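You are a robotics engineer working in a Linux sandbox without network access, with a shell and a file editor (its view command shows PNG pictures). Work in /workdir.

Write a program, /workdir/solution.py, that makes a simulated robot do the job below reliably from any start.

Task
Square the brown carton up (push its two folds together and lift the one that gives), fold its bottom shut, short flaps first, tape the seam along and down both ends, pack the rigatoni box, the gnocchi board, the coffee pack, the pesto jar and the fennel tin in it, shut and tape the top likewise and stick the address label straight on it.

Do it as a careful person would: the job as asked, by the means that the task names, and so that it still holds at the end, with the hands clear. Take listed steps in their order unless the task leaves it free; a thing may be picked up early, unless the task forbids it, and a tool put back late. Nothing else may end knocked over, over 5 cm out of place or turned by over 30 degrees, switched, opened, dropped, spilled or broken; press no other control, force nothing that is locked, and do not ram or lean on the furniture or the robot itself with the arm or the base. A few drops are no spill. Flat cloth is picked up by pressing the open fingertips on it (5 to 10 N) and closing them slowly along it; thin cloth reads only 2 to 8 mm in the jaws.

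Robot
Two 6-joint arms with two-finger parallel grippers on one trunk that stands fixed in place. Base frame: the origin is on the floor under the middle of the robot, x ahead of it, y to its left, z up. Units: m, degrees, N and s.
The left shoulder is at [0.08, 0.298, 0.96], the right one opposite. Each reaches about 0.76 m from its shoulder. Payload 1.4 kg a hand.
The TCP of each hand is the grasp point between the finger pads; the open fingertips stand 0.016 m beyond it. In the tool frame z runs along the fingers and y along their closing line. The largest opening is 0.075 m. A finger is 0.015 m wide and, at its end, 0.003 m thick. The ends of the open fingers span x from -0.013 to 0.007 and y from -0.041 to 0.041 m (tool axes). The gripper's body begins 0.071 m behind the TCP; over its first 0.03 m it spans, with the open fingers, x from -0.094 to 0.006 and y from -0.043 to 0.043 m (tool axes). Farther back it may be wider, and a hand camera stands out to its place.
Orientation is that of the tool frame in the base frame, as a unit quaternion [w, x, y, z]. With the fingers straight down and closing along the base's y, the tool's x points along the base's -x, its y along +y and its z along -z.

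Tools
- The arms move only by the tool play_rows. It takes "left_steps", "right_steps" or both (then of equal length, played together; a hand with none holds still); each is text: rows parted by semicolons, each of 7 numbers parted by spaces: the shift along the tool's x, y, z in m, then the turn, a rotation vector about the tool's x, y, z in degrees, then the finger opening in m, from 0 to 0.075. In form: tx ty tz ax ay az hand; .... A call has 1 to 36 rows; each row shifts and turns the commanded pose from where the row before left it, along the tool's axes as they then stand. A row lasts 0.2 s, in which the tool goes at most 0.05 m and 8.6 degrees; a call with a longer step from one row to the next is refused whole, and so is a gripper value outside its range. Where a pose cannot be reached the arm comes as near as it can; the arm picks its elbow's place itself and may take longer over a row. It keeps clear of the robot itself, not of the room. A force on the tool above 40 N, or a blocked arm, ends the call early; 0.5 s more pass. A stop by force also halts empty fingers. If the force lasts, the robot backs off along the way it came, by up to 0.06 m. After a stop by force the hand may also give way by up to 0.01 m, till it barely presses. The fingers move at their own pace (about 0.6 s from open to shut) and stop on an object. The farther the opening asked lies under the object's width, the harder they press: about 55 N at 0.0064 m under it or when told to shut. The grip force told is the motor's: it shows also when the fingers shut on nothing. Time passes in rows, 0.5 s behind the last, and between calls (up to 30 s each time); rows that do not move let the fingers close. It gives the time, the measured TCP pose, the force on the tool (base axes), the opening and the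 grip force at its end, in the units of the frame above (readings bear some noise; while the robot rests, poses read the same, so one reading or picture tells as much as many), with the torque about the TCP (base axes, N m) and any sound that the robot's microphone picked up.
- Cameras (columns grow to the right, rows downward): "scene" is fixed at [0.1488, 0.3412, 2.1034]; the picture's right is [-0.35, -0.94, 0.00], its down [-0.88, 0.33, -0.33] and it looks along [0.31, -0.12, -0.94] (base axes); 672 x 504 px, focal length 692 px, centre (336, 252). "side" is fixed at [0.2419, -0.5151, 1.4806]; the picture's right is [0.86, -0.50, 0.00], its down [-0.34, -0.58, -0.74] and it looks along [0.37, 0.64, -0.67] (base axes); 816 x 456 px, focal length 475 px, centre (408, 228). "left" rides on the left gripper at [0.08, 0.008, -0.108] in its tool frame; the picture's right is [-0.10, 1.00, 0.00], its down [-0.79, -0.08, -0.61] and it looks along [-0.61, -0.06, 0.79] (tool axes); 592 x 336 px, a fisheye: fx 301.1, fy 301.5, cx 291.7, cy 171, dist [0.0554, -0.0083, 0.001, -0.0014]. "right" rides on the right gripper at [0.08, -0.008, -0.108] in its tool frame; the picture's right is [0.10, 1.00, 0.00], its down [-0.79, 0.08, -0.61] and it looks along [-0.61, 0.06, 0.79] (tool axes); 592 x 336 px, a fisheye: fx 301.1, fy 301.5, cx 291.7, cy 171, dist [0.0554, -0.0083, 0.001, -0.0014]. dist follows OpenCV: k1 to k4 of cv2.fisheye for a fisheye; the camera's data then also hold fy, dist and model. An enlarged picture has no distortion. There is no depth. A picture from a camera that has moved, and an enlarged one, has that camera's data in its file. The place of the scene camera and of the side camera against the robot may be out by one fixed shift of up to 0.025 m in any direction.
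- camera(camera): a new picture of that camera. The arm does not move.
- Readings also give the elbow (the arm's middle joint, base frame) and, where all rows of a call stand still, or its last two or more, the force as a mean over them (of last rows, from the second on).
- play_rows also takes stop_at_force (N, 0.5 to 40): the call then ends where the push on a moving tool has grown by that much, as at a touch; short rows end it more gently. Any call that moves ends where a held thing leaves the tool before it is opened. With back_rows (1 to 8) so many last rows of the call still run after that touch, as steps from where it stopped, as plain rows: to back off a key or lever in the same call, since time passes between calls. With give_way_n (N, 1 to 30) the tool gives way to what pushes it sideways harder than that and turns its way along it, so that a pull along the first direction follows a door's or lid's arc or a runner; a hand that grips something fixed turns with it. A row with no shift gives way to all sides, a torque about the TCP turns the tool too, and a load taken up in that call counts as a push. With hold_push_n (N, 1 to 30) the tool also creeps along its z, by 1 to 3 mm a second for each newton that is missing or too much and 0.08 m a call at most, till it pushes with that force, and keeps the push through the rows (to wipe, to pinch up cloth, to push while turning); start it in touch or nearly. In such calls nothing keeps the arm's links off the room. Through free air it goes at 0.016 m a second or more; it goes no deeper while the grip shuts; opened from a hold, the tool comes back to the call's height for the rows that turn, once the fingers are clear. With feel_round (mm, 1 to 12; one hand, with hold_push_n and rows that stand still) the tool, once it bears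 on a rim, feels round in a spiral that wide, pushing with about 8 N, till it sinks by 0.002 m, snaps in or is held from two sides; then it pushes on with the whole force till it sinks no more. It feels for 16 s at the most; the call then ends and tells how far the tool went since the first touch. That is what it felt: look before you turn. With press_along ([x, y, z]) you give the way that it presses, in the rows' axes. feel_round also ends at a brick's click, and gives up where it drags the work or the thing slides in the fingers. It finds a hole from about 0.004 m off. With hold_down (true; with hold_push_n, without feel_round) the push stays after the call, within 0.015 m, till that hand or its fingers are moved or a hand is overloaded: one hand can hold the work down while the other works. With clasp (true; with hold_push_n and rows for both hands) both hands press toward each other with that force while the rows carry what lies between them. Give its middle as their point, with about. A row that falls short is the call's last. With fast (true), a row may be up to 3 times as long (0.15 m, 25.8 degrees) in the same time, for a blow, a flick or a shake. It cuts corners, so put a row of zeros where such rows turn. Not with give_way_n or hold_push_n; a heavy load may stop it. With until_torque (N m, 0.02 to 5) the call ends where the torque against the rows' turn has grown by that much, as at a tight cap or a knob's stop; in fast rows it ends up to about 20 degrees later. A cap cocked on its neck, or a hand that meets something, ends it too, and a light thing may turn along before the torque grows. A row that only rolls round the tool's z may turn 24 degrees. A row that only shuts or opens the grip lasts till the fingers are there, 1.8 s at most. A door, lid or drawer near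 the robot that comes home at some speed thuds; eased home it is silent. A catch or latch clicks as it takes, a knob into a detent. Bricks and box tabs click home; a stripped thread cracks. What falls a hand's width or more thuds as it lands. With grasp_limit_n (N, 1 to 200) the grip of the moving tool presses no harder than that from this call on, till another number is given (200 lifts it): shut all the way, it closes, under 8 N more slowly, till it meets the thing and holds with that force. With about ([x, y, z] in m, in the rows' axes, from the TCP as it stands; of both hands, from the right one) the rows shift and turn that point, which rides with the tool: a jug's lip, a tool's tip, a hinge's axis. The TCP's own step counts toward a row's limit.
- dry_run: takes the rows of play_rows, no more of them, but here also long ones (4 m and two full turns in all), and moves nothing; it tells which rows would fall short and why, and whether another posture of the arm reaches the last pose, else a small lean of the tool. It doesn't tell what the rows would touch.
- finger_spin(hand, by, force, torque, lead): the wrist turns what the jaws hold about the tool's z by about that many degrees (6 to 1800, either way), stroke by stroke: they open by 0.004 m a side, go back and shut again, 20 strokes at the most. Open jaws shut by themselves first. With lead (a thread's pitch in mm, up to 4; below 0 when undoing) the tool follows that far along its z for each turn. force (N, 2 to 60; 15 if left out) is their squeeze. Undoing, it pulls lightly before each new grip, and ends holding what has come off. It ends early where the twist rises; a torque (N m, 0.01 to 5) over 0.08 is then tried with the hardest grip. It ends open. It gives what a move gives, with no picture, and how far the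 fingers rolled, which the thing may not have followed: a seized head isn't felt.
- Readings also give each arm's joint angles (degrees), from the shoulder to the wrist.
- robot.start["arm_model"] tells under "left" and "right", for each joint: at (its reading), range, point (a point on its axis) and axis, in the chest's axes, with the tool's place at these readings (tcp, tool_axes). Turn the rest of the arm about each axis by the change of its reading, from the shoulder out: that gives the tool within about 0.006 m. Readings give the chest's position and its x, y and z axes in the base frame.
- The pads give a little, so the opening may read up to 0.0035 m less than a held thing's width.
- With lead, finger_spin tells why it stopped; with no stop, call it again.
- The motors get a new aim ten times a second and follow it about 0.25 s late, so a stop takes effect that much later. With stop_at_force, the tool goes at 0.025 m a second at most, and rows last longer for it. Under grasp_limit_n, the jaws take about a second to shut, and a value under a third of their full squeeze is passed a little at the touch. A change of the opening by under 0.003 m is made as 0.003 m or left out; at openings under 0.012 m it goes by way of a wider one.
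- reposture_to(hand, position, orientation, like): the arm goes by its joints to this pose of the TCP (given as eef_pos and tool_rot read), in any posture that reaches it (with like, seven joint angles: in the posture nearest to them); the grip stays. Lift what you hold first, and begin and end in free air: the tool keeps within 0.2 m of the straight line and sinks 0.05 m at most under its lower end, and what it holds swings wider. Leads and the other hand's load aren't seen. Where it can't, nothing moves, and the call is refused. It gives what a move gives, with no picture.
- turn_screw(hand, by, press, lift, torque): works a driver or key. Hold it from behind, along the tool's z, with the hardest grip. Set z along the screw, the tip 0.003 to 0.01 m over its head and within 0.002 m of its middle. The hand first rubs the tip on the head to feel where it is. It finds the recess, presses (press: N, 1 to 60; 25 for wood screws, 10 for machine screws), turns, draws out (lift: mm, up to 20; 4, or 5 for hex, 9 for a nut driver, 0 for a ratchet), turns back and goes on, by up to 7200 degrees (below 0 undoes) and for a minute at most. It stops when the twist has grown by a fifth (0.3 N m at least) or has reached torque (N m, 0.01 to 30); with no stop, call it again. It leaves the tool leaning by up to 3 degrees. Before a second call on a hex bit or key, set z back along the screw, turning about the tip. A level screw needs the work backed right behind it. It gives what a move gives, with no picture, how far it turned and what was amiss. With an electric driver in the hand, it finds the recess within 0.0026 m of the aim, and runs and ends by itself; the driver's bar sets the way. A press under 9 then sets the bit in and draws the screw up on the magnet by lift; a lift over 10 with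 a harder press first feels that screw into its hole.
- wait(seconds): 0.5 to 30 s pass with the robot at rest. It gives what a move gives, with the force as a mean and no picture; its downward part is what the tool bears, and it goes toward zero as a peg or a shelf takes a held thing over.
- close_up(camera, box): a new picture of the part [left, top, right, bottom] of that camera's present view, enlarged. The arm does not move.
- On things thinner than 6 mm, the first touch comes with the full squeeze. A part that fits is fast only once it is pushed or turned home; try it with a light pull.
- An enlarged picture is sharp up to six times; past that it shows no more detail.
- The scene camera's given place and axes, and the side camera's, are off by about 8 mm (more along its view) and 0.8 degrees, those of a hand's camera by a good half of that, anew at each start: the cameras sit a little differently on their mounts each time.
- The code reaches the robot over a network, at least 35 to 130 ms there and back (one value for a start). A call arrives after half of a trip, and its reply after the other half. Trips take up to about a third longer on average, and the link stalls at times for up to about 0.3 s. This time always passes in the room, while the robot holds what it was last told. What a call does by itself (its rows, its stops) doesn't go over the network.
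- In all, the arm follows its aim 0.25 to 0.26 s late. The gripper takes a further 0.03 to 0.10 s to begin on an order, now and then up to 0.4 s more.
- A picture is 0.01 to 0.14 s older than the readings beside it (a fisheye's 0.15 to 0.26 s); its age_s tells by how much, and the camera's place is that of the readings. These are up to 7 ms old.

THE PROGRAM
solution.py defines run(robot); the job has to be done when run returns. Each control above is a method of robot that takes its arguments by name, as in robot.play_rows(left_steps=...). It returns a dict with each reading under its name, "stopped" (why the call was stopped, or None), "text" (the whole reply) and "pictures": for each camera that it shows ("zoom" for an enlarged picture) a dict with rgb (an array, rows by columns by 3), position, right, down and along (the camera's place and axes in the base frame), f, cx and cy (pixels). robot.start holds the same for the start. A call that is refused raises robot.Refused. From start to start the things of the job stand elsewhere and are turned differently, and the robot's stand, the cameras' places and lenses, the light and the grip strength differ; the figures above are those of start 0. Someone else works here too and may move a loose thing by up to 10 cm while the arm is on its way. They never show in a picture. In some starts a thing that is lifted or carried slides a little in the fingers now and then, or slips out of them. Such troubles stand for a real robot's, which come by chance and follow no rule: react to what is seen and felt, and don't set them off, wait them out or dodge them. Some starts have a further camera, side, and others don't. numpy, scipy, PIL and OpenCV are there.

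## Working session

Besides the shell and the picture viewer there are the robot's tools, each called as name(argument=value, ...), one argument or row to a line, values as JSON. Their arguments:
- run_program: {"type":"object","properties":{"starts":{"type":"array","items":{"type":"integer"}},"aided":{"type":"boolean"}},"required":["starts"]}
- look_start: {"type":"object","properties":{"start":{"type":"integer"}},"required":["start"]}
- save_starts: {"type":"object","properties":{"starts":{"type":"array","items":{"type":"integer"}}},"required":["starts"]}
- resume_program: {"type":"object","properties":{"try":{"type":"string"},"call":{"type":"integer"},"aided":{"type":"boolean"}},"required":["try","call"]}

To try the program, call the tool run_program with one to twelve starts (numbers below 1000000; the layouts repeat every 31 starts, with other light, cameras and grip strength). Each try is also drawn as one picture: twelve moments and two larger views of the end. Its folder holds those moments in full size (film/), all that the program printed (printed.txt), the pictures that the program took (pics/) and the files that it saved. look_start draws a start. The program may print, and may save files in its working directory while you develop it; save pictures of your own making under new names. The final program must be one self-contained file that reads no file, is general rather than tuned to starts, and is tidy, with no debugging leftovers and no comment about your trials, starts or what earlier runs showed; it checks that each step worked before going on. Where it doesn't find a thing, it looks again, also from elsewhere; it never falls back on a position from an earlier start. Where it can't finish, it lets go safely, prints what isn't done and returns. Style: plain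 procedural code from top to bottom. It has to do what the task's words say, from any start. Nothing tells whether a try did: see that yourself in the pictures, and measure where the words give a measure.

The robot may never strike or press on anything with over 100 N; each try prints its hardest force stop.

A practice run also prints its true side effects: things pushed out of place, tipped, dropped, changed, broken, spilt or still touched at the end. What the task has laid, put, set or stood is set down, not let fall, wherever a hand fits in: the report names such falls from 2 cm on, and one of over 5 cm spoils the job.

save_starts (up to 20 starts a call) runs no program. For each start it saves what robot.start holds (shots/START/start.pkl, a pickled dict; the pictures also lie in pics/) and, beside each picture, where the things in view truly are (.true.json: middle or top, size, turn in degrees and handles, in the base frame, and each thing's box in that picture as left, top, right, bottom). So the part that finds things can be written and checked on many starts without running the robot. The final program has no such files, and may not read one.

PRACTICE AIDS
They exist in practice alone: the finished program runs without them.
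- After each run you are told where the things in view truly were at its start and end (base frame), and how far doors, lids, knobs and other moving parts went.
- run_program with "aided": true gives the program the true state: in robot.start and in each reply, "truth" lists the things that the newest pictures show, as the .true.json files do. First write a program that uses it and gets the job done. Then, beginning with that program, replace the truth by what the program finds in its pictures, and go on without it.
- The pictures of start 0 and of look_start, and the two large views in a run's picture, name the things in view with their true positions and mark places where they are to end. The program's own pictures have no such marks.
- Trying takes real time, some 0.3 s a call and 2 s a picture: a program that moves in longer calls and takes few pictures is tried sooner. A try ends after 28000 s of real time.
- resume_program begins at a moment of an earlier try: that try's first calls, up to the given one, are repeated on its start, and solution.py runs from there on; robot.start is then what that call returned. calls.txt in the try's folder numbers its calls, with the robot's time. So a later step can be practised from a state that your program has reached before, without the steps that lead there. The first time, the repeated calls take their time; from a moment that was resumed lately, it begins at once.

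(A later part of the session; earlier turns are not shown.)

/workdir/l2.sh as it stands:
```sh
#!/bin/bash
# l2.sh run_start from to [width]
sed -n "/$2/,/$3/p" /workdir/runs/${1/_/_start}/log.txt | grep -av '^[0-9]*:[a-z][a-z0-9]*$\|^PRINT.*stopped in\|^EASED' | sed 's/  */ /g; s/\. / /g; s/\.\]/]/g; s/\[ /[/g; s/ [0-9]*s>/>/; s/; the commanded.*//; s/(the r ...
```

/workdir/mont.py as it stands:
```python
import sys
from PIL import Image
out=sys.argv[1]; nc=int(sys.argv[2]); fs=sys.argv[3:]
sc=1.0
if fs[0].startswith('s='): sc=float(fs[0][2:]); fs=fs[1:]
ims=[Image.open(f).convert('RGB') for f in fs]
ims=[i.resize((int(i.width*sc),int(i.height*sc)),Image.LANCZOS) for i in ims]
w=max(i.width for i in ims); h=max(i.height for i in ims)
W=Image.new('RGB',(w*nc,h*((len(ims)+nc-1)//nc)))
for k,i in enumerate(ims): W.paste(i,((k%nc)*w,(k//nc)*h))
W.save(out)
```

View /workdir/v/m.png

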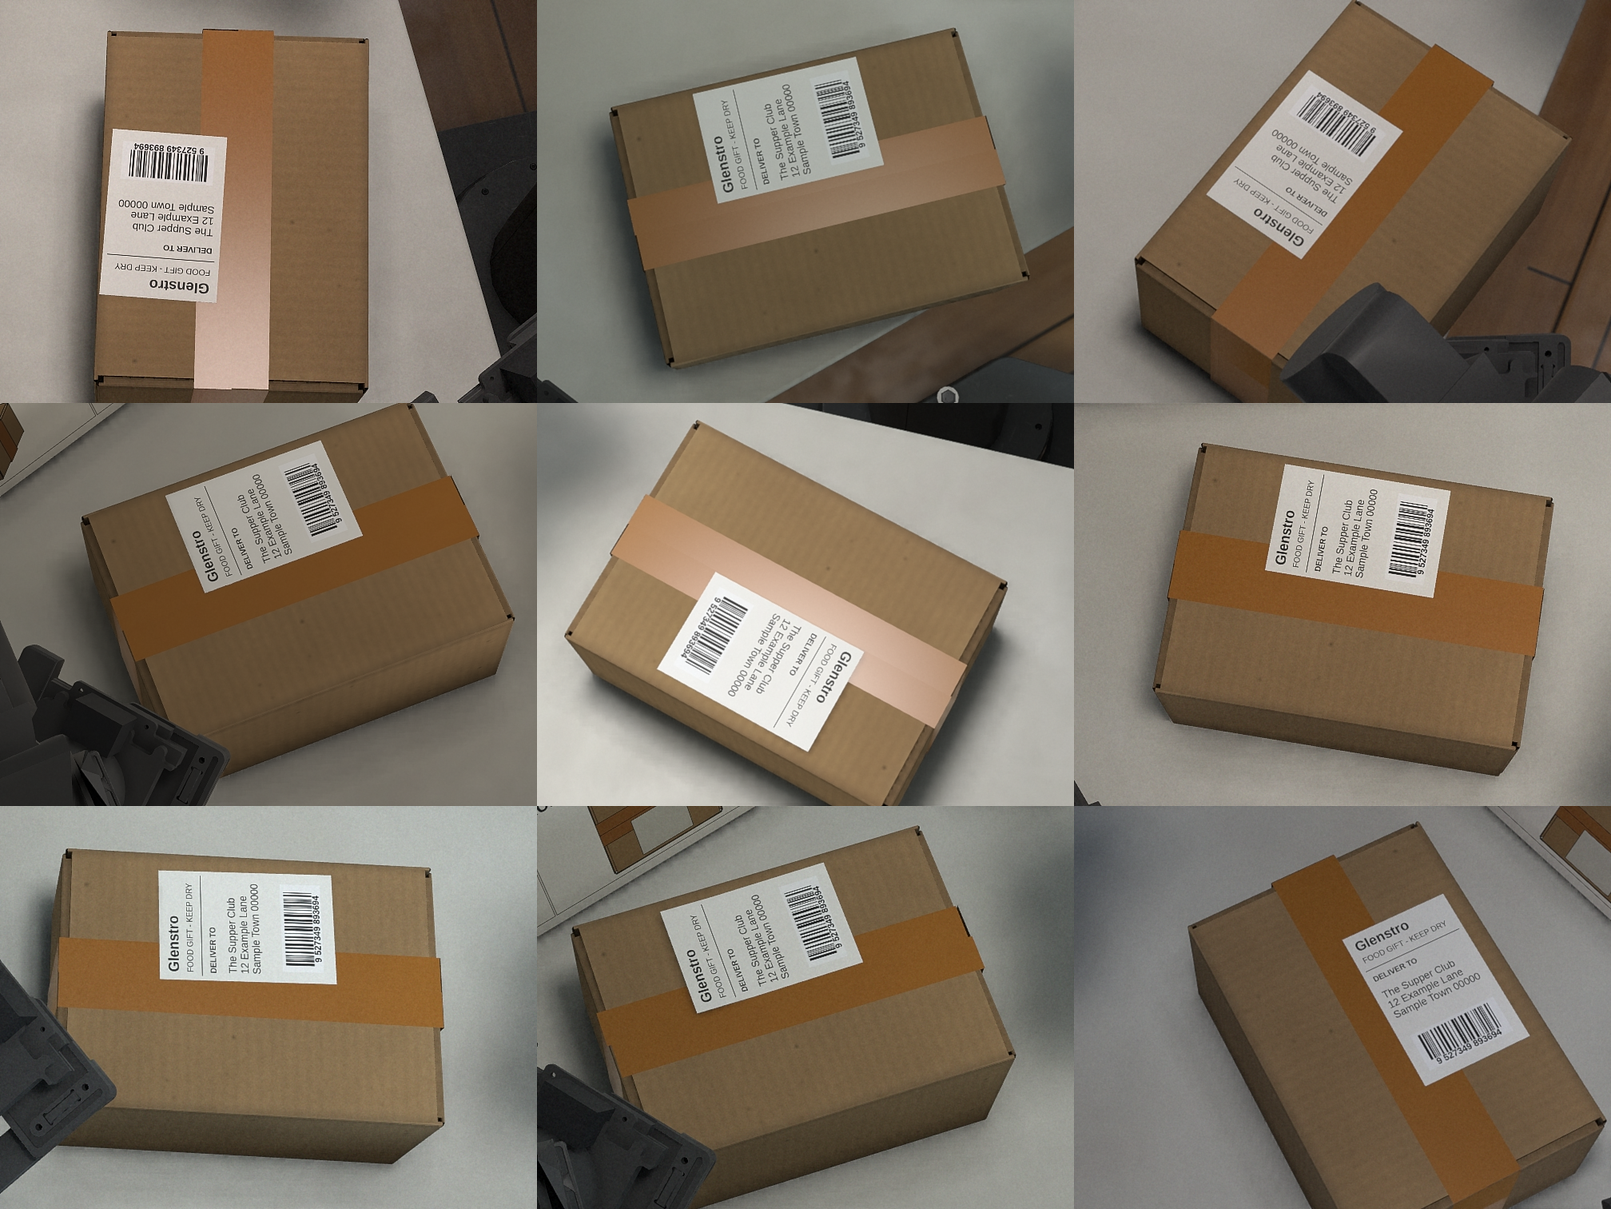

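```bash
cd /workdir && python3 mont.py v/m.png 6 s=0.45 $(for s in 72 65 76 77 79 84 90 81 92; do echo runs/064_start$s/end_l.png runs/064_start$s/end_r.png; done); ./l2.sh 064_75 '<turn0' END 3000; echo; ./l2.sh 064_86 '<turn0' END 4000; echo; ./l2.sh 064_89 '<s0' END 3000
```

```text
<turn0 156>|gun 1.34 1.35 8|gun 1.32 1.45 5|handle 1.30 [-1 3] 0.0 18.0|edge 11|up [-2 17 26]|on [-2 32 24]|sunk -5|end [-3 -2 -5]|over [-2 10 -12]|far wall [-5 -6 -15]|!! 202 heard: snap|cut 52 -6|gun 1.30 1.57 8|back [9 11] 1.0|L216 42,-12/50 s0.81|L227 45,-8/0 s0.66|marks [11 31 33] [17 17 16 15] [22 21 21 22]|<s4 231>|L243 44,-7/0 s0.58|L255 42,-17/-1 s0.78|<s5 255>|l fen 1.6/3/3|r fen 1.6/1/-6|in [1 -2 2]|l pes 1.5/-0/-1|r pes 1.7/3/-9|in [-0 -2 1]|l cof 1.2/3/-2|r cof 1.1/3/1|in [0 -0 7]|l gno 1.5/-3/3|r gno 1.3/2/2|in [1 1 3]|PRINT 432 Not done (not packed: rigatoni box): packing, folding the top, taping the top, sticking the label on|pack_goods need|END 433 818.3

<turn0 170>|gun 1.37 1.36 7|gun 1.33 1.46 8|handle 1.25 [-0 -1] -1.0 29.0|edge 13|up [-1 17 23]|on [-2 36 24]|sunk -4|end [-6 -5 -6]|over [-1 11 -16]|far wall [-4 -5 -16]|!! 215 heard: snap|cut 52 -4|gun 1.34 1.03 6|gun 1.41 1.51 8|back [1 18] 11.0|L231 41,-11/50 s0.82|L242 43,-7/0 s0.79|marks [2 10 23] [35 35 36 35] [37 37 36 37]|<s4 246>|L258 43,-7/0 s0.71|L270 38,-17/0 s0.56|<s5 270>|rig 1.16 e[-1 3] -1 |gno 1.08 e[-2 11] 61 |l rig 1.5/-3/-0|gno 1.09 e[-6 12] 63 |r rig 1.3/10/0|in [-1 2 -3]|gno 1.07 e[-5 12] 63 |l gno 1.5/2/-6|PRINT 306 the gnocchi board is not in the jaws|gno 1.10 e[11 20] 47 |l gno 1.3/-12/-18|PRINT 317 the gnocchi board is not in the jaws|gno 1.08 e[-7 20] 46 |l fen 1.4/-4/1|gno 1.10 e[-9 25] 47 |r fen 1.4/-0/-3|in [-1 -0 -2]|gno 1.08 e[-10 25] 47 |l gno 1.4/9/-22|PRINT 354 the gnocchi board moved|gno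 1.06 e[-9 27] 45 |l gno 1.4/9/-23|PRINT 364 the fingers did not get round the gnocchi board|gno 1.07 e[9 28] 45 |l gno 1.3/-8/-27|PRINT 374 the fingers did not get round the gnocchi board|gno 1.02 e[32 26] 46 |l gno 1.1/-31/-29|PRINT 385 the gnocchi board is not in the jaws|gno 1.09 e[32 28] 50 |l gno 1.1/-31/-30|PRINT 396 the gnocchi board is not in the jaws|gno 1.01 e[34 27] 50 |l gno 1.0/-34/-27|PRINT 407 the gnocchi board is not in the jaws|gno 1.08 e[36 25] 51 |l pes 1.3/-11/2|gno 1.07 e[37 26] 51 |r pes 1.7/2/-7|in [-2 -1 -2]|gno 1.10 e[33 30] 51 |l cof 1.7/-5/2|gno 1.04 e[37 24] 51 |r cof 1.2/0/-0|in [-1 1 -1]|gno 1.04 e[33 28] 51 |PRINT 468 Not done (not packed: gnocchi board): packing, folding the top, taping the top, sticking the label o|pack_goods need|END 469 935.6

<s0 59>|room 19 40 [-0.04 0.02 0 ] 0|low 0|L71 45,-5/5 g1 s0.83 a21 rw=20|L83 45,-7/4 s0.81|<s1 83>|L95 41,-4/2 s0.83|<s2 95>|L135 42,-4/-1 s0.79 [53 53]|<s3 135>|L146 42,-12/51 s0.79 [52 54]|<turn0 146>|gun 1.42 1.14 9|gun 1.22 1.48 2|handle 1.32 [1 -4] -1.0 16.0|edge 13 MUTE|edge 19 MUTE|edge 22 MUTE|PRINT 179 the tape does not take on the wall|!! 184 row 17 (right): the held thing left the tool|185:STOP bbf=53 fbf=53 lbf=88 rbf=88|gun 1.39 1.32 14|back [159 113] 127.0|gun 1.40 1.29 15|gun 0.42 0.55 133|gun 0.39 0.56 136|gun 0.57 1.08 40|gun 1.62 0.55 23|gun 1.19 1.35 5|handle 1.05 [15 6] 1.0 0.0|PRINT 204 the tape gun moved|gun 1.40 1.31 14|back [157 111] 128.0|gun 1.40 1.29 13|gun 0.42 0.59 142|gun 0.43 0.34 41|gun 0.54 1.03 41|gun 1.62 0.56 20|gun 1.21 1.34 8|handle 1.02 [16 6] 1.0 0.0|!! 223 right hand out of reach, approached as far as the arm can: row 5 (row 5: the arm is stretched; short by|224:STOP bbf=53 lbf=88 rbf=88 rw=90|PRINT 224 out of reach|gun 1.40 1.30 14|back [157 111] 128.0|gun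 1.39 1.30 13|gun 0.41 0.56 135|gun 0.43 0.54 145|gun 0.51 1.04 40|gun 1.61 0.56 19|gun 1.18 1.40 6|handle 1.00 [20 7] 1.0 0.0|!! 245 right hand out of reach, approached as far as the arm can: row 3 (row 3: the arm is stretched; short by|246:STOP bbf=53 lbf=88 rbf=88 rw=90|PRINT 246 out of reach|gun 1.39 1.30 15|back [157 113] 128.0|PRINT 253 Not done: the tape gun does not lie as it lay.|L257 40,-11/49 g1 s0.72 off [-19 9] [51 54]|L268 42,-12/51 s0.78 [52 53]|<turn0 268>|gun 1.40 1.29 15|gun 0.43 0.55 138|gun 0.40 0.58 132|gun 0.58 1.09 40|gun 1.62 0.55 19|gun 1.15 1.31 6|handle 1.02 [16 6] 1.0 0.0|!! 282 right hand out of reach, approached as far as the arm can: row 4 (row 4: the arm is stretched; short by|283:STOP bbf=52 lbf=87 rw=90|PRINT 283 out of reach|gun 1.39 1.30 14|back [159 113] 127.0|gun 1.39 1.31 15|gun 0.43 0.46 53|gun 0.41 0.53 143|gun 0.68 0.66 52|gun 1.61 0.36 41|gun 1.12 1.40 6|handle 1.02 [16 12] 2.0 0.0|PRINT 305 the tape gun moved|gun 1.40 1.30 14|back [157 112] 128.0|gun 1.40 1.30 13|gun 0.41 0.52 140|gun 0.42 0.53 137|gun 0.56 1.04 40|gun 1.62 0.56 19|gun 1.19 1.32 7|handle 1.01 [17 6] 1.0 0.0|PRINT 323 the tape gun moved|gun 1.39 1.31 14|back [159 114] 127.0|gun 1.40 1.30 15|gun 0.43 0.53 141|gun 0.42 0.32 38|gun 0.57 1.06 40|gun 1.62 0.56 19|gun 1.24 1.36 7|handle 0.99 [15 7] 2.0 0.0|!! 342 right hand out of reach, approached as far as the arm can: row 3 (row 3: the arm is stretched; short by|343:STOP bbf=52 fbf=52 rbf=88 rtf=2 rw=90|PRINT 343 out of reach|gun 1.40 1.31 13|back [158 114] 127.0|PRINT 350 Not done: the tape gun does not lie as it lay.|L359 49,-7/-268 g1 s0.77 off [66 53] [52 53]|!! 362 left hand out of reach, approached as far as the arm can: row 4 (row 4: the arm would meet the other ar|363:STOP bbf=54 fbf=82 lbf=90 rbf=89 rw=88|PRINT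 363 out of reach|!! 366 left hand out of reach, approached as far as the arm can: row 1 (row 1: the arm would meet the other ar|367:STOP bbf=58 fbf=82 lbf=90 rbf=89 rw=88|!! 368 le
```

View /workdir/v/m.png

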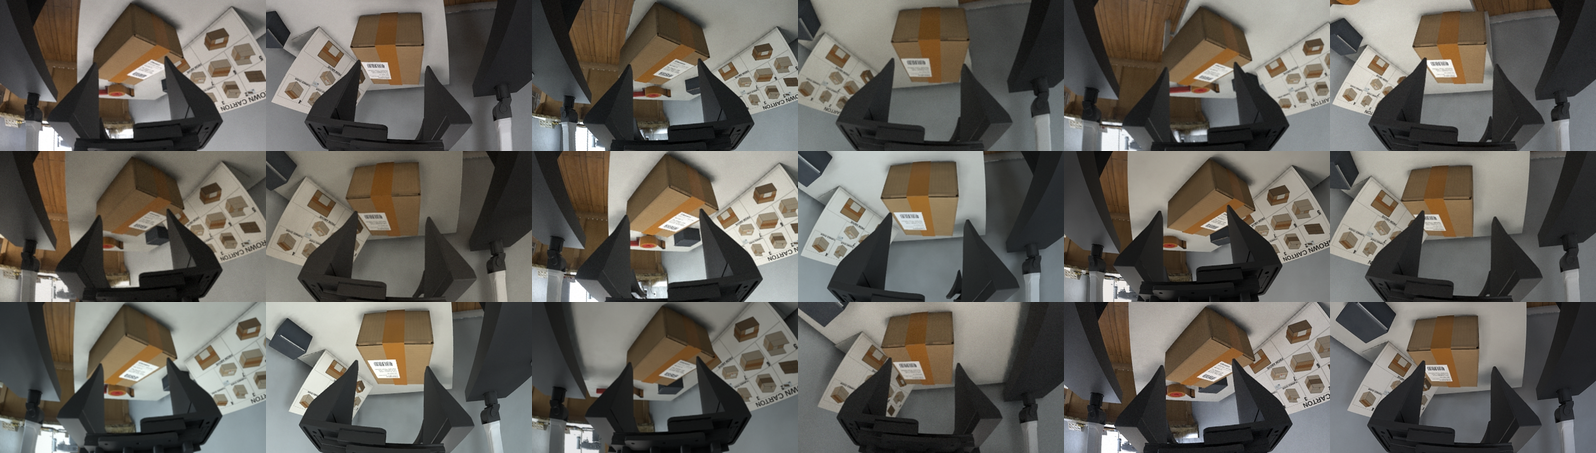

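```bash
cd /workdir && cat pack.py
```

```text
Grasp = namedtuple("Grasp", "tilt offset twist lean", defaults=(0.0, 0.0, 0.0))


def is_long(name):
    return len(GOODS[name].size) > 1


def grasp_height(name, grasp):
    """How high above the foot of one of the goods the TCP goes."""
    return max(0.6 * S.shapes[name].height, 0.016 * cos(grasp.tilt) + 0.0075 * abs(sin(grasp.tilt)) + 0.04 * abs(sin(grasp.lean)))


def round_good(name, at, grasp, back=0.0):
    """The open hand round one of the goods, or drawn back from there. The fingers are tilted toward its yaw."""
    R = rz(at.yaw + grasp.twist) @ rx(grasp.lean) @ ry(-grasp.tilt) @ DOWN
    return Way(vec(*at.p[:2], TABLE + grasp_height(name, grasp)) + grasp.offset * rz(at.yaw) @ X - back * R @ Z, R, 0.075)


def packing_grasp(name):
    return Grasp(0, 0.02) if is_long(name) else Grasp(35)


def fetching_grasps(name):
    """Grasps for the left hand, each with a cost for how awkward it is."""
    length, low = GOODS[name].size[0], GOODS[name].height < 0.02
    tilts = (-30, -15, 0, 15, 30, 40, 44 if low else 50)
    if not is_long(name):
        return [(0.1 * abs(tilt - 20), Grasp(tilt)) for tilt in tilts] + [(6, Grasp(50, -0.01))]
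    return [(0.1 * abs(tilt - 10) + 10 * abs(part) + 0.2 * abs(twist) + 0.25 * abs(lean), Grasp(tilt, part * length, twist, lean))
            for tilt in tilts for part in (0, -0.2, 0.2, -0.36) for twist in (0, 10, -10, 20, -20)
            for lean in ((0, 8, -8) if low else (0, 10, -10, 20, -20))]


def hindrance(hand, name, at, grasp):
    blocks = [*S.around, *room_blocks()[2:], *loose_blocks(name)]
    return strain([{hand: round_good(name, at, grasp, back)} for back in (0, 0.07)], blocks)


def best_grasp(hand, name, at, grasps):
    """Gives what hinders the best grasp, the thing with the yaw along which it is taken, and that grasp."""
    outward = bearing(at.p - vec(0.06, 0.3 * SIDE[hand], 0))
    if len(S.shapes[name].size) == 1:
        yaws = outward + np.arange(-120, 121, 20)
    else:
        yaws = at.yaw + np.arange(0, 360, 180 if is_long(name) else 90)
    at, grasp = cheapest([(cost + 0.02 * abs(wrap(yaw - outward)), (at._replace(yaw=yaw), grasp)) for yaw in yaws for cost, grasp in grasps],
                         lambda choice: 2 * hindrance(hand, name, *choice))[1]
    return hindrance(hand, name, at, grasp), at, grasp


def handover_spot(box, name, at, grasp):
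    """A free place beside the carton where the left hand can set the thing down and the right hand can take it, after its cost."""
    def extra(spot):
        cost = 3000 * max(0, 0.01 + GOODS[name].size[0] / 2 - gaps(spot.p, S.around + loose_blocks(name)))
        cost += hindrance("left", name, spot, grasp._replace(twist=0, lean=0)) if cost < 60 else 0
        return cost + sum(best_grasp("right", name, spot._replace(p=spot.p + slip), [(0, packing_grasp(name))])[0] if cost < 60 else 500
                          for slip in (vec(0.008, 0.008, 0), vec(0, -0.008, 0)))

    spots = [Find(vec(x, box.c[1] + HALF_LONG + y, at.p[2]), yaw, 0) for x in np.arange(max(0.3, S.edge + 0.055), 0.49, 0.02)
             for y in np.arange(0.07, 0.2, 0.02) for yaw in range(-160, 121, 20)]
    return cheapest([(20 * np.linalg.norm(spot.p - vec(0.38, 0.05, at.p[2])) + 30 * max(0, S.edge + 0.11 - spot.p[0])
                      + 0.02 * abs(spot.yaw + 20), spot) for spot in spots], extra)


def in_slot(box, name, far, level, up=0.0, grip=None):
    """The right hand with one of the goods in the carton: long ones on the right, round ones on the left, in two rows."""
    grasp, lean = packing_grasp(name), 20 * far
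    height = CARD + level + grasp_height(name, grasp) * cos(lean) + 0.026 * sin(lean)
    return Way(on(box, 0.037 if far else -0.021, -0.006 if is_long(name) else 0.066, height - WALL + up),
               box.F @ ry(-lean) @ tool(90, grasp.tilt), grip)


def packing(box):
    return [{"right": in_slot(box, name, far, 0, up)} for name in ("coffee pack", "pesto jar") for far in (0, 1) for up in (0, 0.22)]


def packing_spot():
    return free_spot(standing((0.43, -0.17), 0, lower=SHUT), lambda at: packing(at) + holding(at))


def next_slot(name):
    """Whether it goes into the far row, and on what level. The board shares a row with one of the other long things."""
    before = [other for other in S.packed if is_long(other) == is_long(name)]
    if len(before) == 2 or before == ["gnocchi board"]:
        return len(before) == 1, 0 if before[0] == "gnocchi board" and len(before) == 2 else GOODS[before[-1]].height
    return not before, 0


def lies_inside(box, name):
    pic = snap("scene", box.c, 0.2)
    return max(find_good(pic, S.shapes[name], box.c, (0.07, 0.1), TABLE + level).score for level in (CARD, 0.04)) > 1.1


def find_goods(box, errands):
    """Gives the goods that are seen on the table, and notes those that have slipped into the carton."""
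    go_to_rest()
    pic, names = snap("scene"), [name for name in GOODS if name not in S.packed]
    seen = [name for name in names if spot_good(pic, name)]
    for name in names:
        if name in seen:
            continue
        if name == S.carried and lies_inside(box, name):
            S.packed.append(name)
            del S.goods[name]
        elif spot_outline(pic, name, errands[name]) or search_table(name, errands[name]):
            seen.append(name)
    go_to_rest()
    return seen


def take_good(hand, name, at, grasp):
    """Goes to one of the goods, makes sure that it still lies there, and grips it."""
    over = round_good(name, at, grasp, 0.07)
    travel({hand: raised(over, max(0.03, (1.0 if hand == "right" else 0.92) - over.p[2]))})
    play({hand: [over]}, rest=1)
    seen = find_good(snap(hand), S.shapes[name], at.p, 0.03)
    along, across, _ = (seen.p - at.p) @ rz(at.yaw)
    log(hand[0], name[:3], '%.1f/%.0f/%.0f' % (seen.score, 1000 * along, 1000 * across))
    if seen.score < 0.55 or abs(across) > 0.018 or abs(along) > 0.026:
        doubt(at.p, name)
    else:
        at = at._replace(p=at.p + np.clip(across, -0.01, 0.01) * rz(at.yaw) @ Y)
    play({hand: [round_good(name, at, grasp, back) for back in (0.05, 0)]}, step=0.012, rest=1)
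    if pose(hand)[0][2] > S.cmd[hand].p[2] + 0.01:
        raise Stopped("the fingers did not get round the " + name)
    play({hand: [S.cmd[hand]._replace(grip=0)]}, rest=1, grasp_limit_n=18)
    if width(hand) < 0.03:
        raise Stopped("the %s is not in the jaws" % name)
    S.load[hand], S.sources[hand] = (1.0, ZERO), S.cmd[hand]


def let_go(hand, opening):
    unload(hand)
    play({hand: [S.cmd[hand]._replace(grip=opening)]}, rest=2, grasp_limit_n=200)


def hand_over(box, name, at, grasp):
    """The left hand brings one of the goods to where the right hand can take it."""
    level, spot = grasp._replace(twist=0, lean=0), handover_spot(box, name, at, grasp)[1]
    take_good("left", name, at, grasp)
    start, end = S.cmd["left"], round_good(name, spot, level)._replace(grip=0)
    play({"left": [raised(start, 0.03)]}, step=0.015)
    inward = (start.p - vec(0.06, 0.3, start.p[2])) / (start.p[0] - 0.06)
    clear = raised(start, 0.03)._replace(p=start.p + 0.03 * Z - max(0, start.p[0] + 0.12 - S.bounds[0]) * inward)
    blocks = loose_blocks(name)
    path = [blend(S.cmd["left"], clear, t) for t in (0.5, 1)] + swing_path("left", raised(end, 0.03), clear)
    if blocks and any(leeway("left", way, blocks) < 0.01 or gaps(way.p * vec(1, 1, 0) + TABLE * Z, blocks) < 0.11 for way in path[:-1]):
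        path = [raised(way, 0.05) for way in [S.cmd["left"], *path]]
    play({"left": path + [raised(end, 0.015)]}, step=0.025, swing=6)
    play({"left": [raised(end, -0.003)]}, step=0.008, rest=1)
    S.goods[name] = spot
    let_go("left", 0.075)
    play({"left": [drawn_back(S.cmd["left"], 0.05), raised(drawn_back(S.cmd["left"], 0.06), 0.12)]})


def hooking(name, at, pulled=0.0, up=0.0):
    """The shut left fingers, leaning over the far edge of one of the goods."""
    outward = bearing(at.p - vec(0.06, 0.3, 0))
    across = rz(at.yaw) @ Y * np.sign(cos(at.yaw + 90 - outward))
    along = -rz(at.yaw) @ X * np.sign(cos(at.yaw - outward))
    edge = at.p + 0.026 * across + 0.015 * along if is_long(name) else at.p + 0.026 * rz(outward) @ X
    return tip(edge + (0.014 - pulled) * rz(outward) @ X + (up - 0.003) * Z, tool(outward, 50), 0)


def draw_nearer(name):
    at = S.goods[name]
    travel({"left": hooking(name, at, 0.05, 0.12)})
    play({"left": [hooking(name, at, 0, 0.03)]})
    play({"left": [hooking(name, at), hooking(name, at, 0.08)]}, step=0.01)
    peek('hooked', c=at.p, half=0.2)
    play({"left": [hooking(name, at, 0.07, 0.02), hooking(name, at, 0.1, 0.15)]})
    S.goods[name] = at._replace(p=at.p - 0.06 * unit((at.p - vec(0.06, 0.3, 0)) * vec(1, 1, 0)))


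def stow(box, name, at, grasp):
    """The right hand takes one of the goods and sets it down in the carton."""
    take_good("right", name, at, grasp)
    S.carried, (far, level) = name, next_slot(name)
    start, high = S.cmd["right"], box.c[2] + FLAP + 0.055
    end = in_slot(box, name, far, level)
    play({"right": [raised(start, 0.02)]}, step=0.012)
    play({"right": [raised(start, high - start.p[2])]})
    play({"right": swing_path("right", raised(end, high - end.p[2]))}, step=0.025, swing=6, rest=1)
    play({"right": [raised(end, 0.03)]}, step=0.018)
    play({"right": [raised(end, -0.002)]}, step=0.008, rest=1)
    log('in', ((pose("right")[0] - end.p) * 1000).round(0))
    if pose("right")[0][2] > end.p[2] + 0.02:
        raise Stopped("the %s did not get down into the carton" % name)
    S.packed.append(name)
    del S.goods[name]
    let_go("right", min(0.075, width("right") + 0.014))
    play({"right": [raised(end, 0.05), raised(end, high - end.p[2])]}, step=0.02)


def pack_goods(box):
    """Packs the goods, the nearest first. Each move begins with a new look."""
    errands, S.carried = dict.fromkeys(GOODS, 0), None
    while len(S.packed) < len(GOODS):
        seen = [name for name in find_goods(box, errands) if errands[name] < 8]
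        if len(S.packed) == len(GOODS):
            break
        need(seen, "not packed: " + ", ".join(name for name in GOODS if name not in S.packed))
        again = fit_carton([snap("scene", middle_of(box), 0.25)], box)
        if again.support < 0.4 or np.linalg.norm(again.box.c - box.c) > 0.007 or abs(heading(again.box.F) - heading(box.F)) > 2.5:
            box = locate(box).box
            box = bring_carton(box, packing_spot())
            go_to_rest()
        board_waits = not any(map(is_long, S.packed)) and not errands["gnocchi board"]
        seen.sort(key=lambda name: np.linalg.norm(S.goods[name].p - vec(0.06, 0.3, 0)) + 0.3 * (name == "gnocchi board" and board_waits))
        plans = {name: best_grasp("right", name, S.goods[name], [(0, packing_grasp(name))]) for name in seen}
        name = next((name for name in seen if plans[name][0] < 3 + 4 * errands[name] and not (name == "gnocchi board" and board_waits)), None)
        if name:
            tried(stow, box, name, *plans[name][1:])
        else:
            plans = {name: best_grasp("left", name, S.goods[name], fetching_grasps(name)) for name in seen}
            cost, name = cheapest([(max(3, plans[name][0]), name) for name in seen],
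                                  lambda name: max(0, handover_spot(box, name, *plans[name][1:])[0] - 8))
            log('plan', name[:3], '%.0f %.0f' % (plans[name][0], cost)) if cost > 3 else None
            if plans[name][0] > 6 and errands[name] < 3 and strain([{"left": hooking(name, S.goods[name])}]) < 25:
                tried(draw_nearer, name)
            else:
                tried(hand_over, box, name, *plans[name][1:])
        errands[name] += 1
    return locate(box).box


def at_label(at, dip, back=0.0, up=0.0, grip=0.03):
    """The right hand, lying flat, with the near end of the label between its fingertips."""
    return tip(at.p - (0.045 + back) * rz(at.yaw) @ X + up * Z, tool(at.yaw, 90 - dip, 90), grip)


def label_place(box):
    return Find(on(box, 0.041, 0, CARD), heading(box.F) + 90, 0)


def on_label(box, along, up=0.0, newtons=0.0, across=0.0, grip=0.0):
    return tip(on(box, 0.041 + across, along, CARD + 0.004 + up), box.F @ tool(0, 42), grip, -newtons * Z)


def fetching_label(back=0.0):
    dip = next((dip for dip in range(5, 40, 5) if to_spare("right", at_label(S.label, dip, 0.03)) > 2), 40)
    return [at_label(S.label, dip + 20, 0.07, 0.1), at_label(S.label, dip + 5, 0.04), at_label(S.label, dip, back),
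            at_label(S.label, dip + 5, 0.03, 0.012, None), at_label(S.label, dip + 15, 0.08, 0.1, None)]


def labelling(box):
    return [{"right": at_label(label_place(box), 18, 0, 0.009, 0)}, {"right": at_label(label_place(box), 22, 0.04, 0.02, 0)},
            {"left": on_label(box, 0.04)}, {"left": on_label(box, -0.05)}, *holding(box)]


def in_the_way(box):
    """How many millimetres of room the shut carton takes from the hand that fetches the label."""
    shut = [block(box.c, heading(box.F), 2 * HALF_WIDE, 2 * HALF_LONG, box.c[2])]
    return 1000 * max(0, 0.025 - min(leeway("right", way, shut) for way in fetching_label()))


def labelling_spot():
    return free_spot(standing((0.46, -0.04), -15, SHUT, SHUT), labelling, (0, -10, 10), in_the_way if S.label else lambda box: 0)


def look_for_label():
    """Finds the label on its feeder with the scene camera or, failing that, with the right hand's."""
    go_to_rest()
    rough = find_label(snap("scene"), (0.65, -0.3), (0.22, 0.22), LABEL_LEVEL)
    found = find_label(snap("scene", rough.p, 0.15), rough.p, 0.02, LABEL_LEVEL)
    near = S.label.p if S.label else vec(S.edge + 0.45, -0.27, LABEL_LEVEL)
    for shift in (0, 0.1, -0.1):
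        log('label', versus('address label', found))
        if found.score > 1.3:
            break
        found = find_label(look_at("right", near + shift * Y, 0.27, (-30, 0, 30), S.around), near + shift * Y, 0.12, LABEL_LEVEL)
    need(found.score > 1.3, "the label was not found")
    return found


def take_label(back):
    """Pinches the label's free end, so much nearer to its edge than usual, and peels it off the feeder."""
    high, before, there, off, away = fetching_label(back)
    travel({"right": high})
    play({"right": [before]}, step=0.02, rest=1)
    seen = find_label(snap("scene", S.label.p, 0.15), S.label.p, 0.03, LABEL_LEVEL)
    log('still %.2f %.0f' % (seen.score, 1000 * np.linalg.norm(seen.p - S.label.p)))
    if seen.score < 0.9 or np.linalg.norm(seen.p - S.label.p) > 0.008:
        doubt(S.label.p, "label")
    play({"right": [there]}, step=0.008, rest=1)
    play({"right": [there._replace(grip=0)]}, rest=3, grasp_limit_n=200)
    log('label w', width("right"))
    peek('pinch', c=S.label.p, half=0.2)
    if width("right") > 0.002:
        play({"right": [there, before]}, step=0.012)
        raise Stopped("the jaws have caught the label's feeder")
    play({"right": [off, away]}, step=0.01, rest=1)
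    left = find_label(snap("scene", S.label.p, 0.15), S.label.p, 0.01, LABEL_LEVEL)
    log('left %.2f' % left.score)
    peek('taken', c=S.label.p, half=0.25)
    if left.score > 1.2:
        raise Stopped("the label is still on its feeder")


def dab(box, along, across=0.0, grip=0.0):
    """Waypoints that lift the left fingers off the label and press them on it at another place."""
    here = S.cmd["left"]
    return [here._replace(push=ZERO), raised(here, 0.012)] + [on_label(box, along, up, push, across, grip) for up, push in ((0.012, 0), (0, 0), (0, 10))]


def stick_label(box):
    """Lays the label's far end on the flap, lowers the rest, and presses it on with the left hand."""
    at = label_place(box)
    play({"right": swing_path("right", at_label(at, 18, -0.02, 0.11, None)), "left": swing_path("left", on_label(box, 0.12, 0.1))}, step=0.02, swing=5, rest=2)
    peek('label0', c=at.p, half=0.2)
    play({"right": [at_label(at, 18, 0.102 * (cos(slope) - 1), 0.102 * sin(slope), None) for slope in (42, 32, 22, 12, 5)]}, step=0.008, rest=1)
    peek('label1', c=at.p, half=0.2)
    play({"left": [on_label(box, 0.035, 0.03)]})
    for along in (0.035, 0.005):
        play({"left": dab(box, along)}, step=0.008, rest=1)
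    peek('label2', c=at.p, half=0.2)
    play({"right": [at_label(at, 18, 0, 0.011, 0.008), at_label(at, 20, 0.03, 0.012, 0.008)]}, step=0.006, rest=1)
    peek('label3', c=at.p, half=0.2)
    play({"right": [at_label(at, 35, 0.1, 0.08, 0.008)]})
    for place in ((-0.025, 0, 0), (-0.048, 0, 0), (0, 0.024, 0.075), (0, -0.024, 0.075)):
        play({"left": dab(box, *place)}, step=0.012, rest=1)
    play({"left": [on_label(box, 0, up, 0, -0.024, 0.075) for up in (0, 0.12)]}, step=0.02)


def put_label_on(box):
    for back in (0, 0, 0.005, -0.005, 0.008):
        S.label = look_for_label()
        box = bring_carton(locate(box).box, labelling_spot())
        mark('label')
        if tried(take_label, back):
            tried(stick_label, box)
            break
    at = label_place(locate(box).box)
    inspect(box, 'end')
    go_to_rest()
    found = find_label(snap("scene", at.p, 0.15), at.p, 0.05, at.p[2])
    log('stuck %.2f' % found.score, ((found.p - at.p) @ box.F * 1000).round(0), '%.1f' % wrap(found.yaw - at.yaw))
    need(found.score > 1.2 and abs(wrap(2 * (found.yaw - at.yaw))) < 20, "the label is not seen straight on the carton")


def run(robot):
    begin(robot)
    steps = [("squaring the carton up", square_up), ("standing it bottom up", stand_on_flaps), ("folding the bottom", fold_flaps),
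             ("taping the bottom", tape_bottom), ("turning it over", turn_upright), ("packing", pack_goods),
             ("folding the top", fold_flaps), ("taping the top", tape_top), ("sticking the label on", put_label_on)]
    try:
        box = study_carton()
        survey(box)
        while steps:
            S.box = box
            mark('s%d' % (9 - len(steps)))
            box = steps[0][1](box)
            del steps[0]
    except (Unfinished, Stopped, ValueError, robot.Refused) as why:
        print("Not done (%s): %s." % (why, ", ".join(name for name, _ in steps)))
        log(*[f.name for f in traceback.extract_tb(why.__traceback__)][1:5])
        with suppress(robot.Refused):
            back_off()
    with suppress(Stopped, robot.Refused):
        go_to_rest()
```

```bash
cd /workdir && ls runs/064_start75/pics | wc -l; ls runs/064_start75/pics | tail -32 | tr '\n' ' '; echo; ls runs/064_start86/pics | grep png | sed -n 60,90p | tr '\n' ' '; grep -n '^def \|^[A-Z_]* = ' see.py job.py | cut -c1-110
```

```text
274
429_left.json 429_left.png 430_scene.json 430_scene.png 432_zoom.json 432_zoom.png 435_left.json 435_left.png 444_scene.json 444_scene.png 446_left.json 446_left.png 447_scene.json 447_scene.png 449_left.json 449_left.png 450_scene.json 450_scene.png 452_zoom.json 452_zoom.png 455_right.json 455_right.png 466_scene.json 466_scene.png 468_left.json 468_left.png 469_scene.json 469_scene.png 471_left.json 471_left.png 472_scene.json 472_scene.png 
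205_right.png 231_zoom.png 247_zoom.png 260_scene.png 262_right.png 264_zoom.png 265_left.png 266_right.png 276_zoom.png 277_left.png 278_right.png 280_zoom.png 281_left.png 282_right.png 287_zoom.png 293_zoom.png 294_left.png 295_right.png 300_zoom.png 306_zoom.png 307_left.png 308_right.png 310_scene.png 311_zoom.png 314_left.png 323_scene.png 324_zoom.png 327_right.png 339_scene.png 340_zoom.png 343_left.png see.py:10:def on(box, across, along, up):
see.py:15:def heading(F):
see.py:19:def project(pic, P):
see.py:30:def sample(image, uv):
see.py:35:def shifted(pic, position, spin):
see.py:39:def placed(pic, errors):
see.py:50:def developed(pic, camera):
see.py:74:def snap(camera, middle=None, radius=0.3):
see.py:86:def adjust(misfit, x, spread, scale, rounds=3, prior=0.0):
see.py:96:def shape_of(box):
see.py:101:def is_lying(box):
see.py:105:def slabs(box, bent=0.0):
see.py:127:RIM = np.array([(1, *where, side) for t in np.linspace(0.08, 0.92, 8) for end in (0, 1) for side in
see.py:131:def outline(pic, parts):
see.py:154:def brownness(rgb):
see.py:158:def card_edges(pic, parts, reach):
see.py:181:def edge_misfit(pic, parts, edges):
see.py:186:def moved(box, by):
see.py:191:FINGER_END = vec(0.0047, 0.0398, 0.0148)
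see.py:192:ARM_SPREAD = np.r_[[2.0] * 6, [0.012] * 3, [0.005] * 3, [0.5] * 3]
see.py:193:SCENE_SPREAD = np.r_[[0.018] * 3, [0.8] * 3]
see.py:196:def finger_ends(pic, errors):
see.py:202:def seen_finger_ends(pics):
see.py:216:def calibrate(pics, box):
see.py:253:def top_view(pic, middle, half, pixel):
see.py:263:def edge_field(image):
see.py:269:def footprint(size, yaw):
see.py:276:def stencil(points, pixel):
see.py:285:def match(pic, middle, half, pixel, size, colour, yaws, depth=0.0, allowed=None):
see.py:306:def tinted(green, blue):
see.py:315:def pale(rgb):
see.py:320:def unlike_table(rgb):
see.py:328:GOODS = {"rigatoni box": Good((0.125, 0.052), 0.042, 0.042, tinted((0.8, 0.98), (0.66, 0.89))),
see.py:333:TOPPLED = {"pesto jar": Good((0.053, 0.05), 0.027, 0.0, unlike_table), "fennel tin": Good((0.054, 0
see.py:336:def find_good(pic, shape, near, half, level=TABLE, allowed=None):
see.py:344:def lying(middle, yaw, angle=90, lower=OPEN):
see.py:350:def standing(middle, yaw, upper=OPEN, lower=OPEN):
see.py:354:def middle_of(box):
see.py:358:def find_flat_carton(pic):
see.py:363:def fit_carton(pics, box):
see.py:378:def near_table_edge(pic):
see.py:386:def tape_marks(pic, box, places):
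see.py:394:def find_hub(pic, near, half):
see.py:400:def find_handle(pic, hub):
see.py:408:def find_label(pic, near, half, level):
job.py:3:OTHER = {"left": "right", "right": "left"}
job.py:4:INNER_FINGER = TIP + 0.039 * Y
job.py:5:WHOLE_TABLE = (0.48, 0.12), (0.29, 0.43)
job.py:8:def need(result, what):
job.py:14:def doubt(place, name):
job.py:21:def both(pairs):
job.py:25:def put_back(hand):
job.py:36:def back_off():
job.py:55:def unload(hand):
job.py:60:def tried(action, *args):
job.py:71:def study_postures(hand, box, count=10):
job.py:97:def study_carton():
job.py:121:def hub_of(handle):
job.py:125:def find_gun(close):
job.py:144:def on_table(P):
job.py:149:def widen_bounds():
job.py:156:def last_seen(name):
job.py:160:def note_good(name, found, shape):
job.py:166:def spot_good(pic, name):
job.py:176:def spot_outline(pic, name, handled):
job.py:192:def search_table(name, handled):
job.py:201:def survey_goods(box):
job.py:211:def survey(box):
job.py:223:def at_left_fold(base, angle, newtons, off=0.0, up=0.0):
job.py:230:def toward_left_fold(base, angle):
job.py:234:def at_right_fold(base, gap, angle, newtons, lift=0.005, off=0.0, down=0.0):
job.py:241:def round_right_fold(base, angle, newtons=0.0, down=0.0, off=0.0, back=0.0):
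job.py:248:def base_of(box):
job.py:253:def lying_on(base, angles):
job.py:257:def at_folds(box, along, off=0.0, up=0.0, newtons=0.0):
job.py:264:def slide_flat(box, shift, along):
job.py:274:def cramped(box):
job.py:283:def make_room(box, bother):
job.py:299:def feel_table(base):
job.py:310:def break_creases(base, gap):
job.py:330:def roomy_base(base, start):
job.py:340:def swing_walls(base, start, end):
job.py:363:def square_up(box):
job.py:384:def clasping(middle, yaw, pitches, half, newtons=0.0):
job.py:391:def easy_pitches(places, half, liked=35):
job.py:397:def over_clasp(point, yaw):
job.py:401:def clasp(point, yaw, pitches, newtons):
job.py:407:def unclasp(point, yaw, pitches):
job.py:412:def shift_carton(box, goal):
job.py:425:def holding(box):
job.py:430:def bring_carton(box, goal):
job.py:440:OPEN_HOLD = Hold(0, 0.03 - WALL / 2, (62, 55, 30, 3, 3))
job.py:444:def tipping(box, hold):
job.py:448:def tip_over(box, goal, hold):
job.py:463:def lying_spot(lower, hold):
job.py:467:def tipping_spot():
job.py:471:def stand_up(box, goal, hold):
job.py:480:def stand_on_flaps(box):
job.py:494:def turn_upright(box):
job.py:510:def on_short_flap(box, hand, angle, newtons=0.0, off=0.0):
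job.py:518:def on_short_flaps(box, angle, newtons=0.0, off=0.0):
job.py:522:def astride(box, lean, gap, up, along=0.085, down=0.0):
job.py:529:def on_long_flap(box, hand, angle, radius, along, off=0.0, push=ZERO):
job.py:542:def inside_long_flaps(box, across, up, newtons=0.0):
job.py:547:def spread_long_flaps(box):
job.py:556:def fold_short_flaps(box):
job.py:573:def lean_far_flap(box):
job.py:591:def flap_way(box, hand, angle, newtons=0.0, off=0.0):
job.py:597:def press_long_flap(box, hand, backing):
job.py:613:def fold_long_flaps(box):
job.py:632:def folding(box):
job.py:637:def fold_flaps(box):
job.py:659:def at_handle(gun, yaw, hand_yaw, up=0.0, grip=None, pivot=HUB, shift=ZERO):
job.py:665:def yaw_in_reach(gun, pivot=HUB):
job.py:674:def fetch_gun():
job.py:699:def lay_gun_down():
job.py:714:def return_gun():
job.py:730:def gun_way(box, along, up, slope, forward=0.0, down=0.0):
job.py:738:def across_seam(box, up, grip, newtons=0.0, backing=0.0):
job.py:742:def beside_seam(box, up, newtons=0.0, forward=0.0):
job.py:746:def roller_along(box):
job.py:750:def hold_flaps(box):
job.py:760:def taping(box):
job.py:765:def press_firmer():
job.py:769:def roll_on_wall(box):
job.py:790:def roll_along(box, places):
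job.py:795:def roll_up(box):
job.py:815:def roll_to_rim(box):
job.py:826:def roll_down(box):
job.py:844:def lay_tape(box):
job.py:861:def cut_tape(box):
job.py:877:def is_taped(box):
job.py:888:def tape_seam(box, next_spot):
job.py:910:def tape_bottom(box):
job.py:914:def tape_top(box):
```

```bash
cd /workdir && cat ana.py && sed -n 1,175p job.py
```

```text
import pickle,sys,glob,numpy as np
src=''.join(open(f).read() for f in ['kin.py','mot.py','see.py','plan.py','job.py','pack.py'])+open('dev.py').read()
exec(src)
def states(d):
    f=open(d+'/states.pkl','rb'); L=[]
    while True:
        try: L.append(pickle.load(f))
        except EOFError: return L
def load(st):
    n,d,p,t=st; S.__dict__.update(unplain(d)); TRUTH.clear(); TRUTH.update(t); NC[0]=n
import json
def picture(d,name,st=None):
    j=json.load(open(d+'/pics/'+name+'.json')); cam=name.split('_')[1]; cam='scene' if cam=='zoom' else cam
    pic={k:(vec(*v) if isinstance(v,list) and k!='dist' else v) for k,v in j.items()}; pic['rgb']=np.array(Image.open(d+'/pics/'+name+'.png').convert('RGB'))
    S.last={}
    for h in SIDE:
        q=Rot.from_matrix(S.sent[h][1]).as_quat(); S.last.update({h+'_eef_pos':list(S.sent[h][0]),h+'_tool_rot':[q[3],*q[:3]],h+'_grip_width':S.cmd[h].grip})
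    return developed(pic,cam)
def out(*a): sys.stdout.write(' '.join(map(str,a))+'\n')
log=lambda *a:0
def picmap(d):
    calls=[l.split() for l in open(d+'/calls.txt')]; n=[int(c[0]) for c in calls if c[-1] in('camera','close_up')]
    names=sorted(f.split('/')[-1][:-4] for f in glob.glob(d+'/pics/*.png') if not f.split('/')[-1].startswith('000'))
    names.sort(key=lambda s:int(s.split('_')[0])); return dict(zip(n,names))


OTHER = {"left": "right", "right": "left"}
INNER_FINGER = TIP + 0.039 * Y
WHOLE_TABLE = (0.48, 0.12), (0.29, 0.43)


def need(result, what):
    if not result:
        raise Unfinished(what)
    return result


def doubt(place, name):
    """Breaks a move off for a new look, unless such a look has just shown the thing at this same place."""
    if np.linalg.norm(place - S.doubted) > 0.005:
        S.doubted = place
        raise Stopped("the %s is not where it was seen" % name)


def both(pairs):
    return {h: [pair[h] for pair in pairs] for h in SIDE}


def put_back(hand):
    """Sets what the hand holds down where it was taken."""
    source, here = S.sources[hand], Way(*pose(hand), 0)
    if np.linalg.norm((source.p - here.p)[:2]) > 0.03:
        high = max(here.p[2] + 0.08, 1.0 if hand == "right" else 0.85)
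        play({hand: [raised(here, high - here.p[2])]}, step=0.015)
        play({hand: swing_path(hand, raised(source, high - source.p[2]))}, step=0.02, swing=5)
    play({hand: [raised(source, 0.02)]}, step=0.02)
    play({hand: [source]}, step=0.008, rest=1)


def back_off():
    """Puts back what the hands hold, opens them and draws them back and up."""
    call("wait", seconds=1)
    for hand in SIDE:
        with suppress(Stopped):
            if hand in S.sources and width(hand) > 0.015:
                put_back(hand)
        unload(hand)
        way = Way(*pose(hand), max(S.cmd[hand].grip, min(0.075, width(hand) + 0.015)))
        with suppress(Stopped):
            if np.linalg.norm(way.p - arm_points(hand, REST)[4]) > 0.1:
                play({hand: [S.cmd[hand]._replace(grip=way.grip)]}, rest=2)
                paths = [[drawn_back(way, 0.6 * by), raised(drawn_back(way, by), max(0.02, 0.96 - way.p[2]))] for by in (0.07, 0.03, 0)]
                for path in sorted(paths, key=lambda path: strain([{hand: way} for way in path]) // 8):
                    with suppress(Stopped):
                        play({hand: path}, step=0.015)
                        break


def unload(hand):
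    S.point[hand], S.load[hand] = TIP, (0.0, ZERO)
    S.sources.pop(hand, None)


def tried(action, *args):
    """Runs an action; if a move of it is stopped, the hands back off."""
    try:
        action(*args)
        return True
    except Stopped as why:
        print("Stopped:", why)
        back_off()
        return False


def study_postures(hand, box, count=10):
    """Varied postures of one arm from which its camera sees most of the flat carton's outline."""
    random, s, middle = np.random.default_rng(4), SIDE[hand], middle_of(box)
    corners = middle + footprint((0.28, 0.41), heading(box.F))
    rim = np.array([np.linspace(a, b, 10) for a, b in zip(corners, np.roll(corners, 1, 0))])
    lens, (p0, R0), postures = S.robot.start["pictures"][hand], S.first[hand], []
    for _ in range(20000):
        p = middle + vec(random.uniform(-0.15, 0.1), s * random.uniform(-0.05, 0.28), random.uniform(0.15, 0.3))
        R = (rz(bearing(p - vec(0.06, 0.3 * s, 0))) @ ry(-random.uniform(-15, 45)) @ rx(random.uniform(-45, 45))
             @ DOWN @ rz(random.uniform(-100, 100)))
        q, spare = solve_arm(hand, p, R)
        eye = p + R @ CAMERA
        if spare < 6 or not 0.26 < p[0] < 0.56 or eye[2] < 0.93 or eye[0] < 0.2 or max(p[1], eye[1]) > 0.34:
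            continue
        u, v = (project(shifted(lens, eye, R @ R0.T), rim) - (lens["cx"], 0)).T
        seen = (np.abs(u) < 285) & (v > 5) & ((v < 140) | (v < 280) & ((np.abs(u) > v - 60) | (np.abs(u) < 60)))
        if (seen.sum(0) >= 3).sum() >= 3 and seen.sum() >= 22:
            postures.append(q)
        if len(postures) == count:
            break
    order = [REST]
    while postures:
        order.append(postures.pop(np.argmin([np.abs(q - order[-1]).max() for q in postures])))
    return order[1:]


def study_carton():
    """Finds the flat carton and learns from many views of it how far the arms and cameras are from their readings."""
    play({h: joint_path(h, REST) for h in SIDE}, step=0.04, rest=1)
    for _ in range(3):
        S.overview = snap("scene")
        box = find_flat_carton(S.overview)
        if not box:
            continue
        pics, high = [snap("scene", middle_of(box))], vec(0, -10, -15, 0, 0, 0)
        for hand in SIDE:
            postures = need(study_postures(hand, box), "the flat carton is out of the hands' sight")
            play({hand: joint_path(hand, (REST + postures[0]) / 2 + high)}, step=0.045, swing=8)
            for q in postures:
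                play({hand: joint_path(hand, q)}, step=0.045, swing=8, rest=2)
                pics.append(snap(hand))
            play({hand: joint_path(hand, (REST + q) / 2 + high, REST)}, step=0.045, swing=8)
        box, support = calibrate(pics, box)
        S.cmd = {h: Way(*true_pose(h, *S.sent[h], S.errors[h]), 0.075) for h in SIDE}
        again = fit_carton([snap("scene", middle_of(box))], box)
        if min(support.values()) > 0.45 and again.support > 0.4 and np.linalg.norm(again.box.c - box.c) < 0.004:
            return box
    raise Unfinished("the flat carton was not found")


def hub_of(handle):
    return handle._replace(p=handle.p + rz(handle.yaw) @ vec(0.128, 0.024, 0))


def find_gun(close):
    """Finds the tape gun's hub and yaw; with close, or where the scene camera doesn't show it, by the right hand's camera."""
    near = S.gun or Find(vec(S.edge + 0.25, -0.45, TABLE + 0.05), 10, 0)
    pic = snap("scene")
    for shift in ((0, 0), (0, 0), (-0.03, -0.08), (-0.03, 0.08), (0.08, 0), (-0.08, 0), None):
        hub = find_hub(pic, near.p, 0.2)
        handle = find_handle(pic, hub.p)
        whole = handle.score > 1.1 and np.linalg.norm(hub_of(handle).p - hub.p) < 0.025
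        log('gun %.2f %.2f %.0f' % (hub.score, handle.score, 1000 * np.linalg.norm(hub_of(handle).p - hub.p)))
        if hub.score > 0.8:
            near = Find(hub.p, handle.yaw if whole else near.yaw, 0)
        if hub.score > 0.8 and whole and not close:
            return hub_of(handle)
        if shift:
            target = near.p + rz(near.yaw) @ vec(-0.07, -0.012, 0) + vec(shift[0], shift[1] - 0.02, 0)
            pic, close = look_at("right", target, 0.32, (-80, 100), S.around), False
    raise Unfinished("the tape gun was not found")


def on_table(P):
    """Where goods may lie: within the left arm's reach."""
    return np.hypot(P[..., 0] - 0.06, P[..., 1] - 0.3) < 0.77


def widen_bounds():
    """Where goods lie there is table, so the wall beside them and the leaflet behind them are farther off."""
    for name, at in S.goods.items():
        far = (at.p + footprint(S.shapes[name].size, at.yaw)).max(0)[:2] + 0.035
        S.bounds = np.maximum(S.bounds, far * (at.p[1] < 0.25, 1))


def last_seen(name):
    return [at.p for other, at in S.goods.items() if other == name]


def note_good(name, found, shape):
    S.goods[name], S.shapes[name] = found, shape
    log(versus(name, found, 1), 'toppled' * (shape is not GOODS[name])) if versus(name, found, 1) else None
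    widen_bounds()


def spot_good(pic, name):
    """Notes where the picture shows one of the goods on the table, by its colour and outline."""
    for near, half in [(p, 0.12) for p in last_seen(name)] + [WHOLE_TABLE]:
        found = find_good(pic, GOODS[name], near, half, allowed=lambda P: on_table(P) & (gaps(P, S.around) > 0.01))
        if found.score > 1.3:
            note_good(name, found, GOODS[name])
            return True
    return False
```

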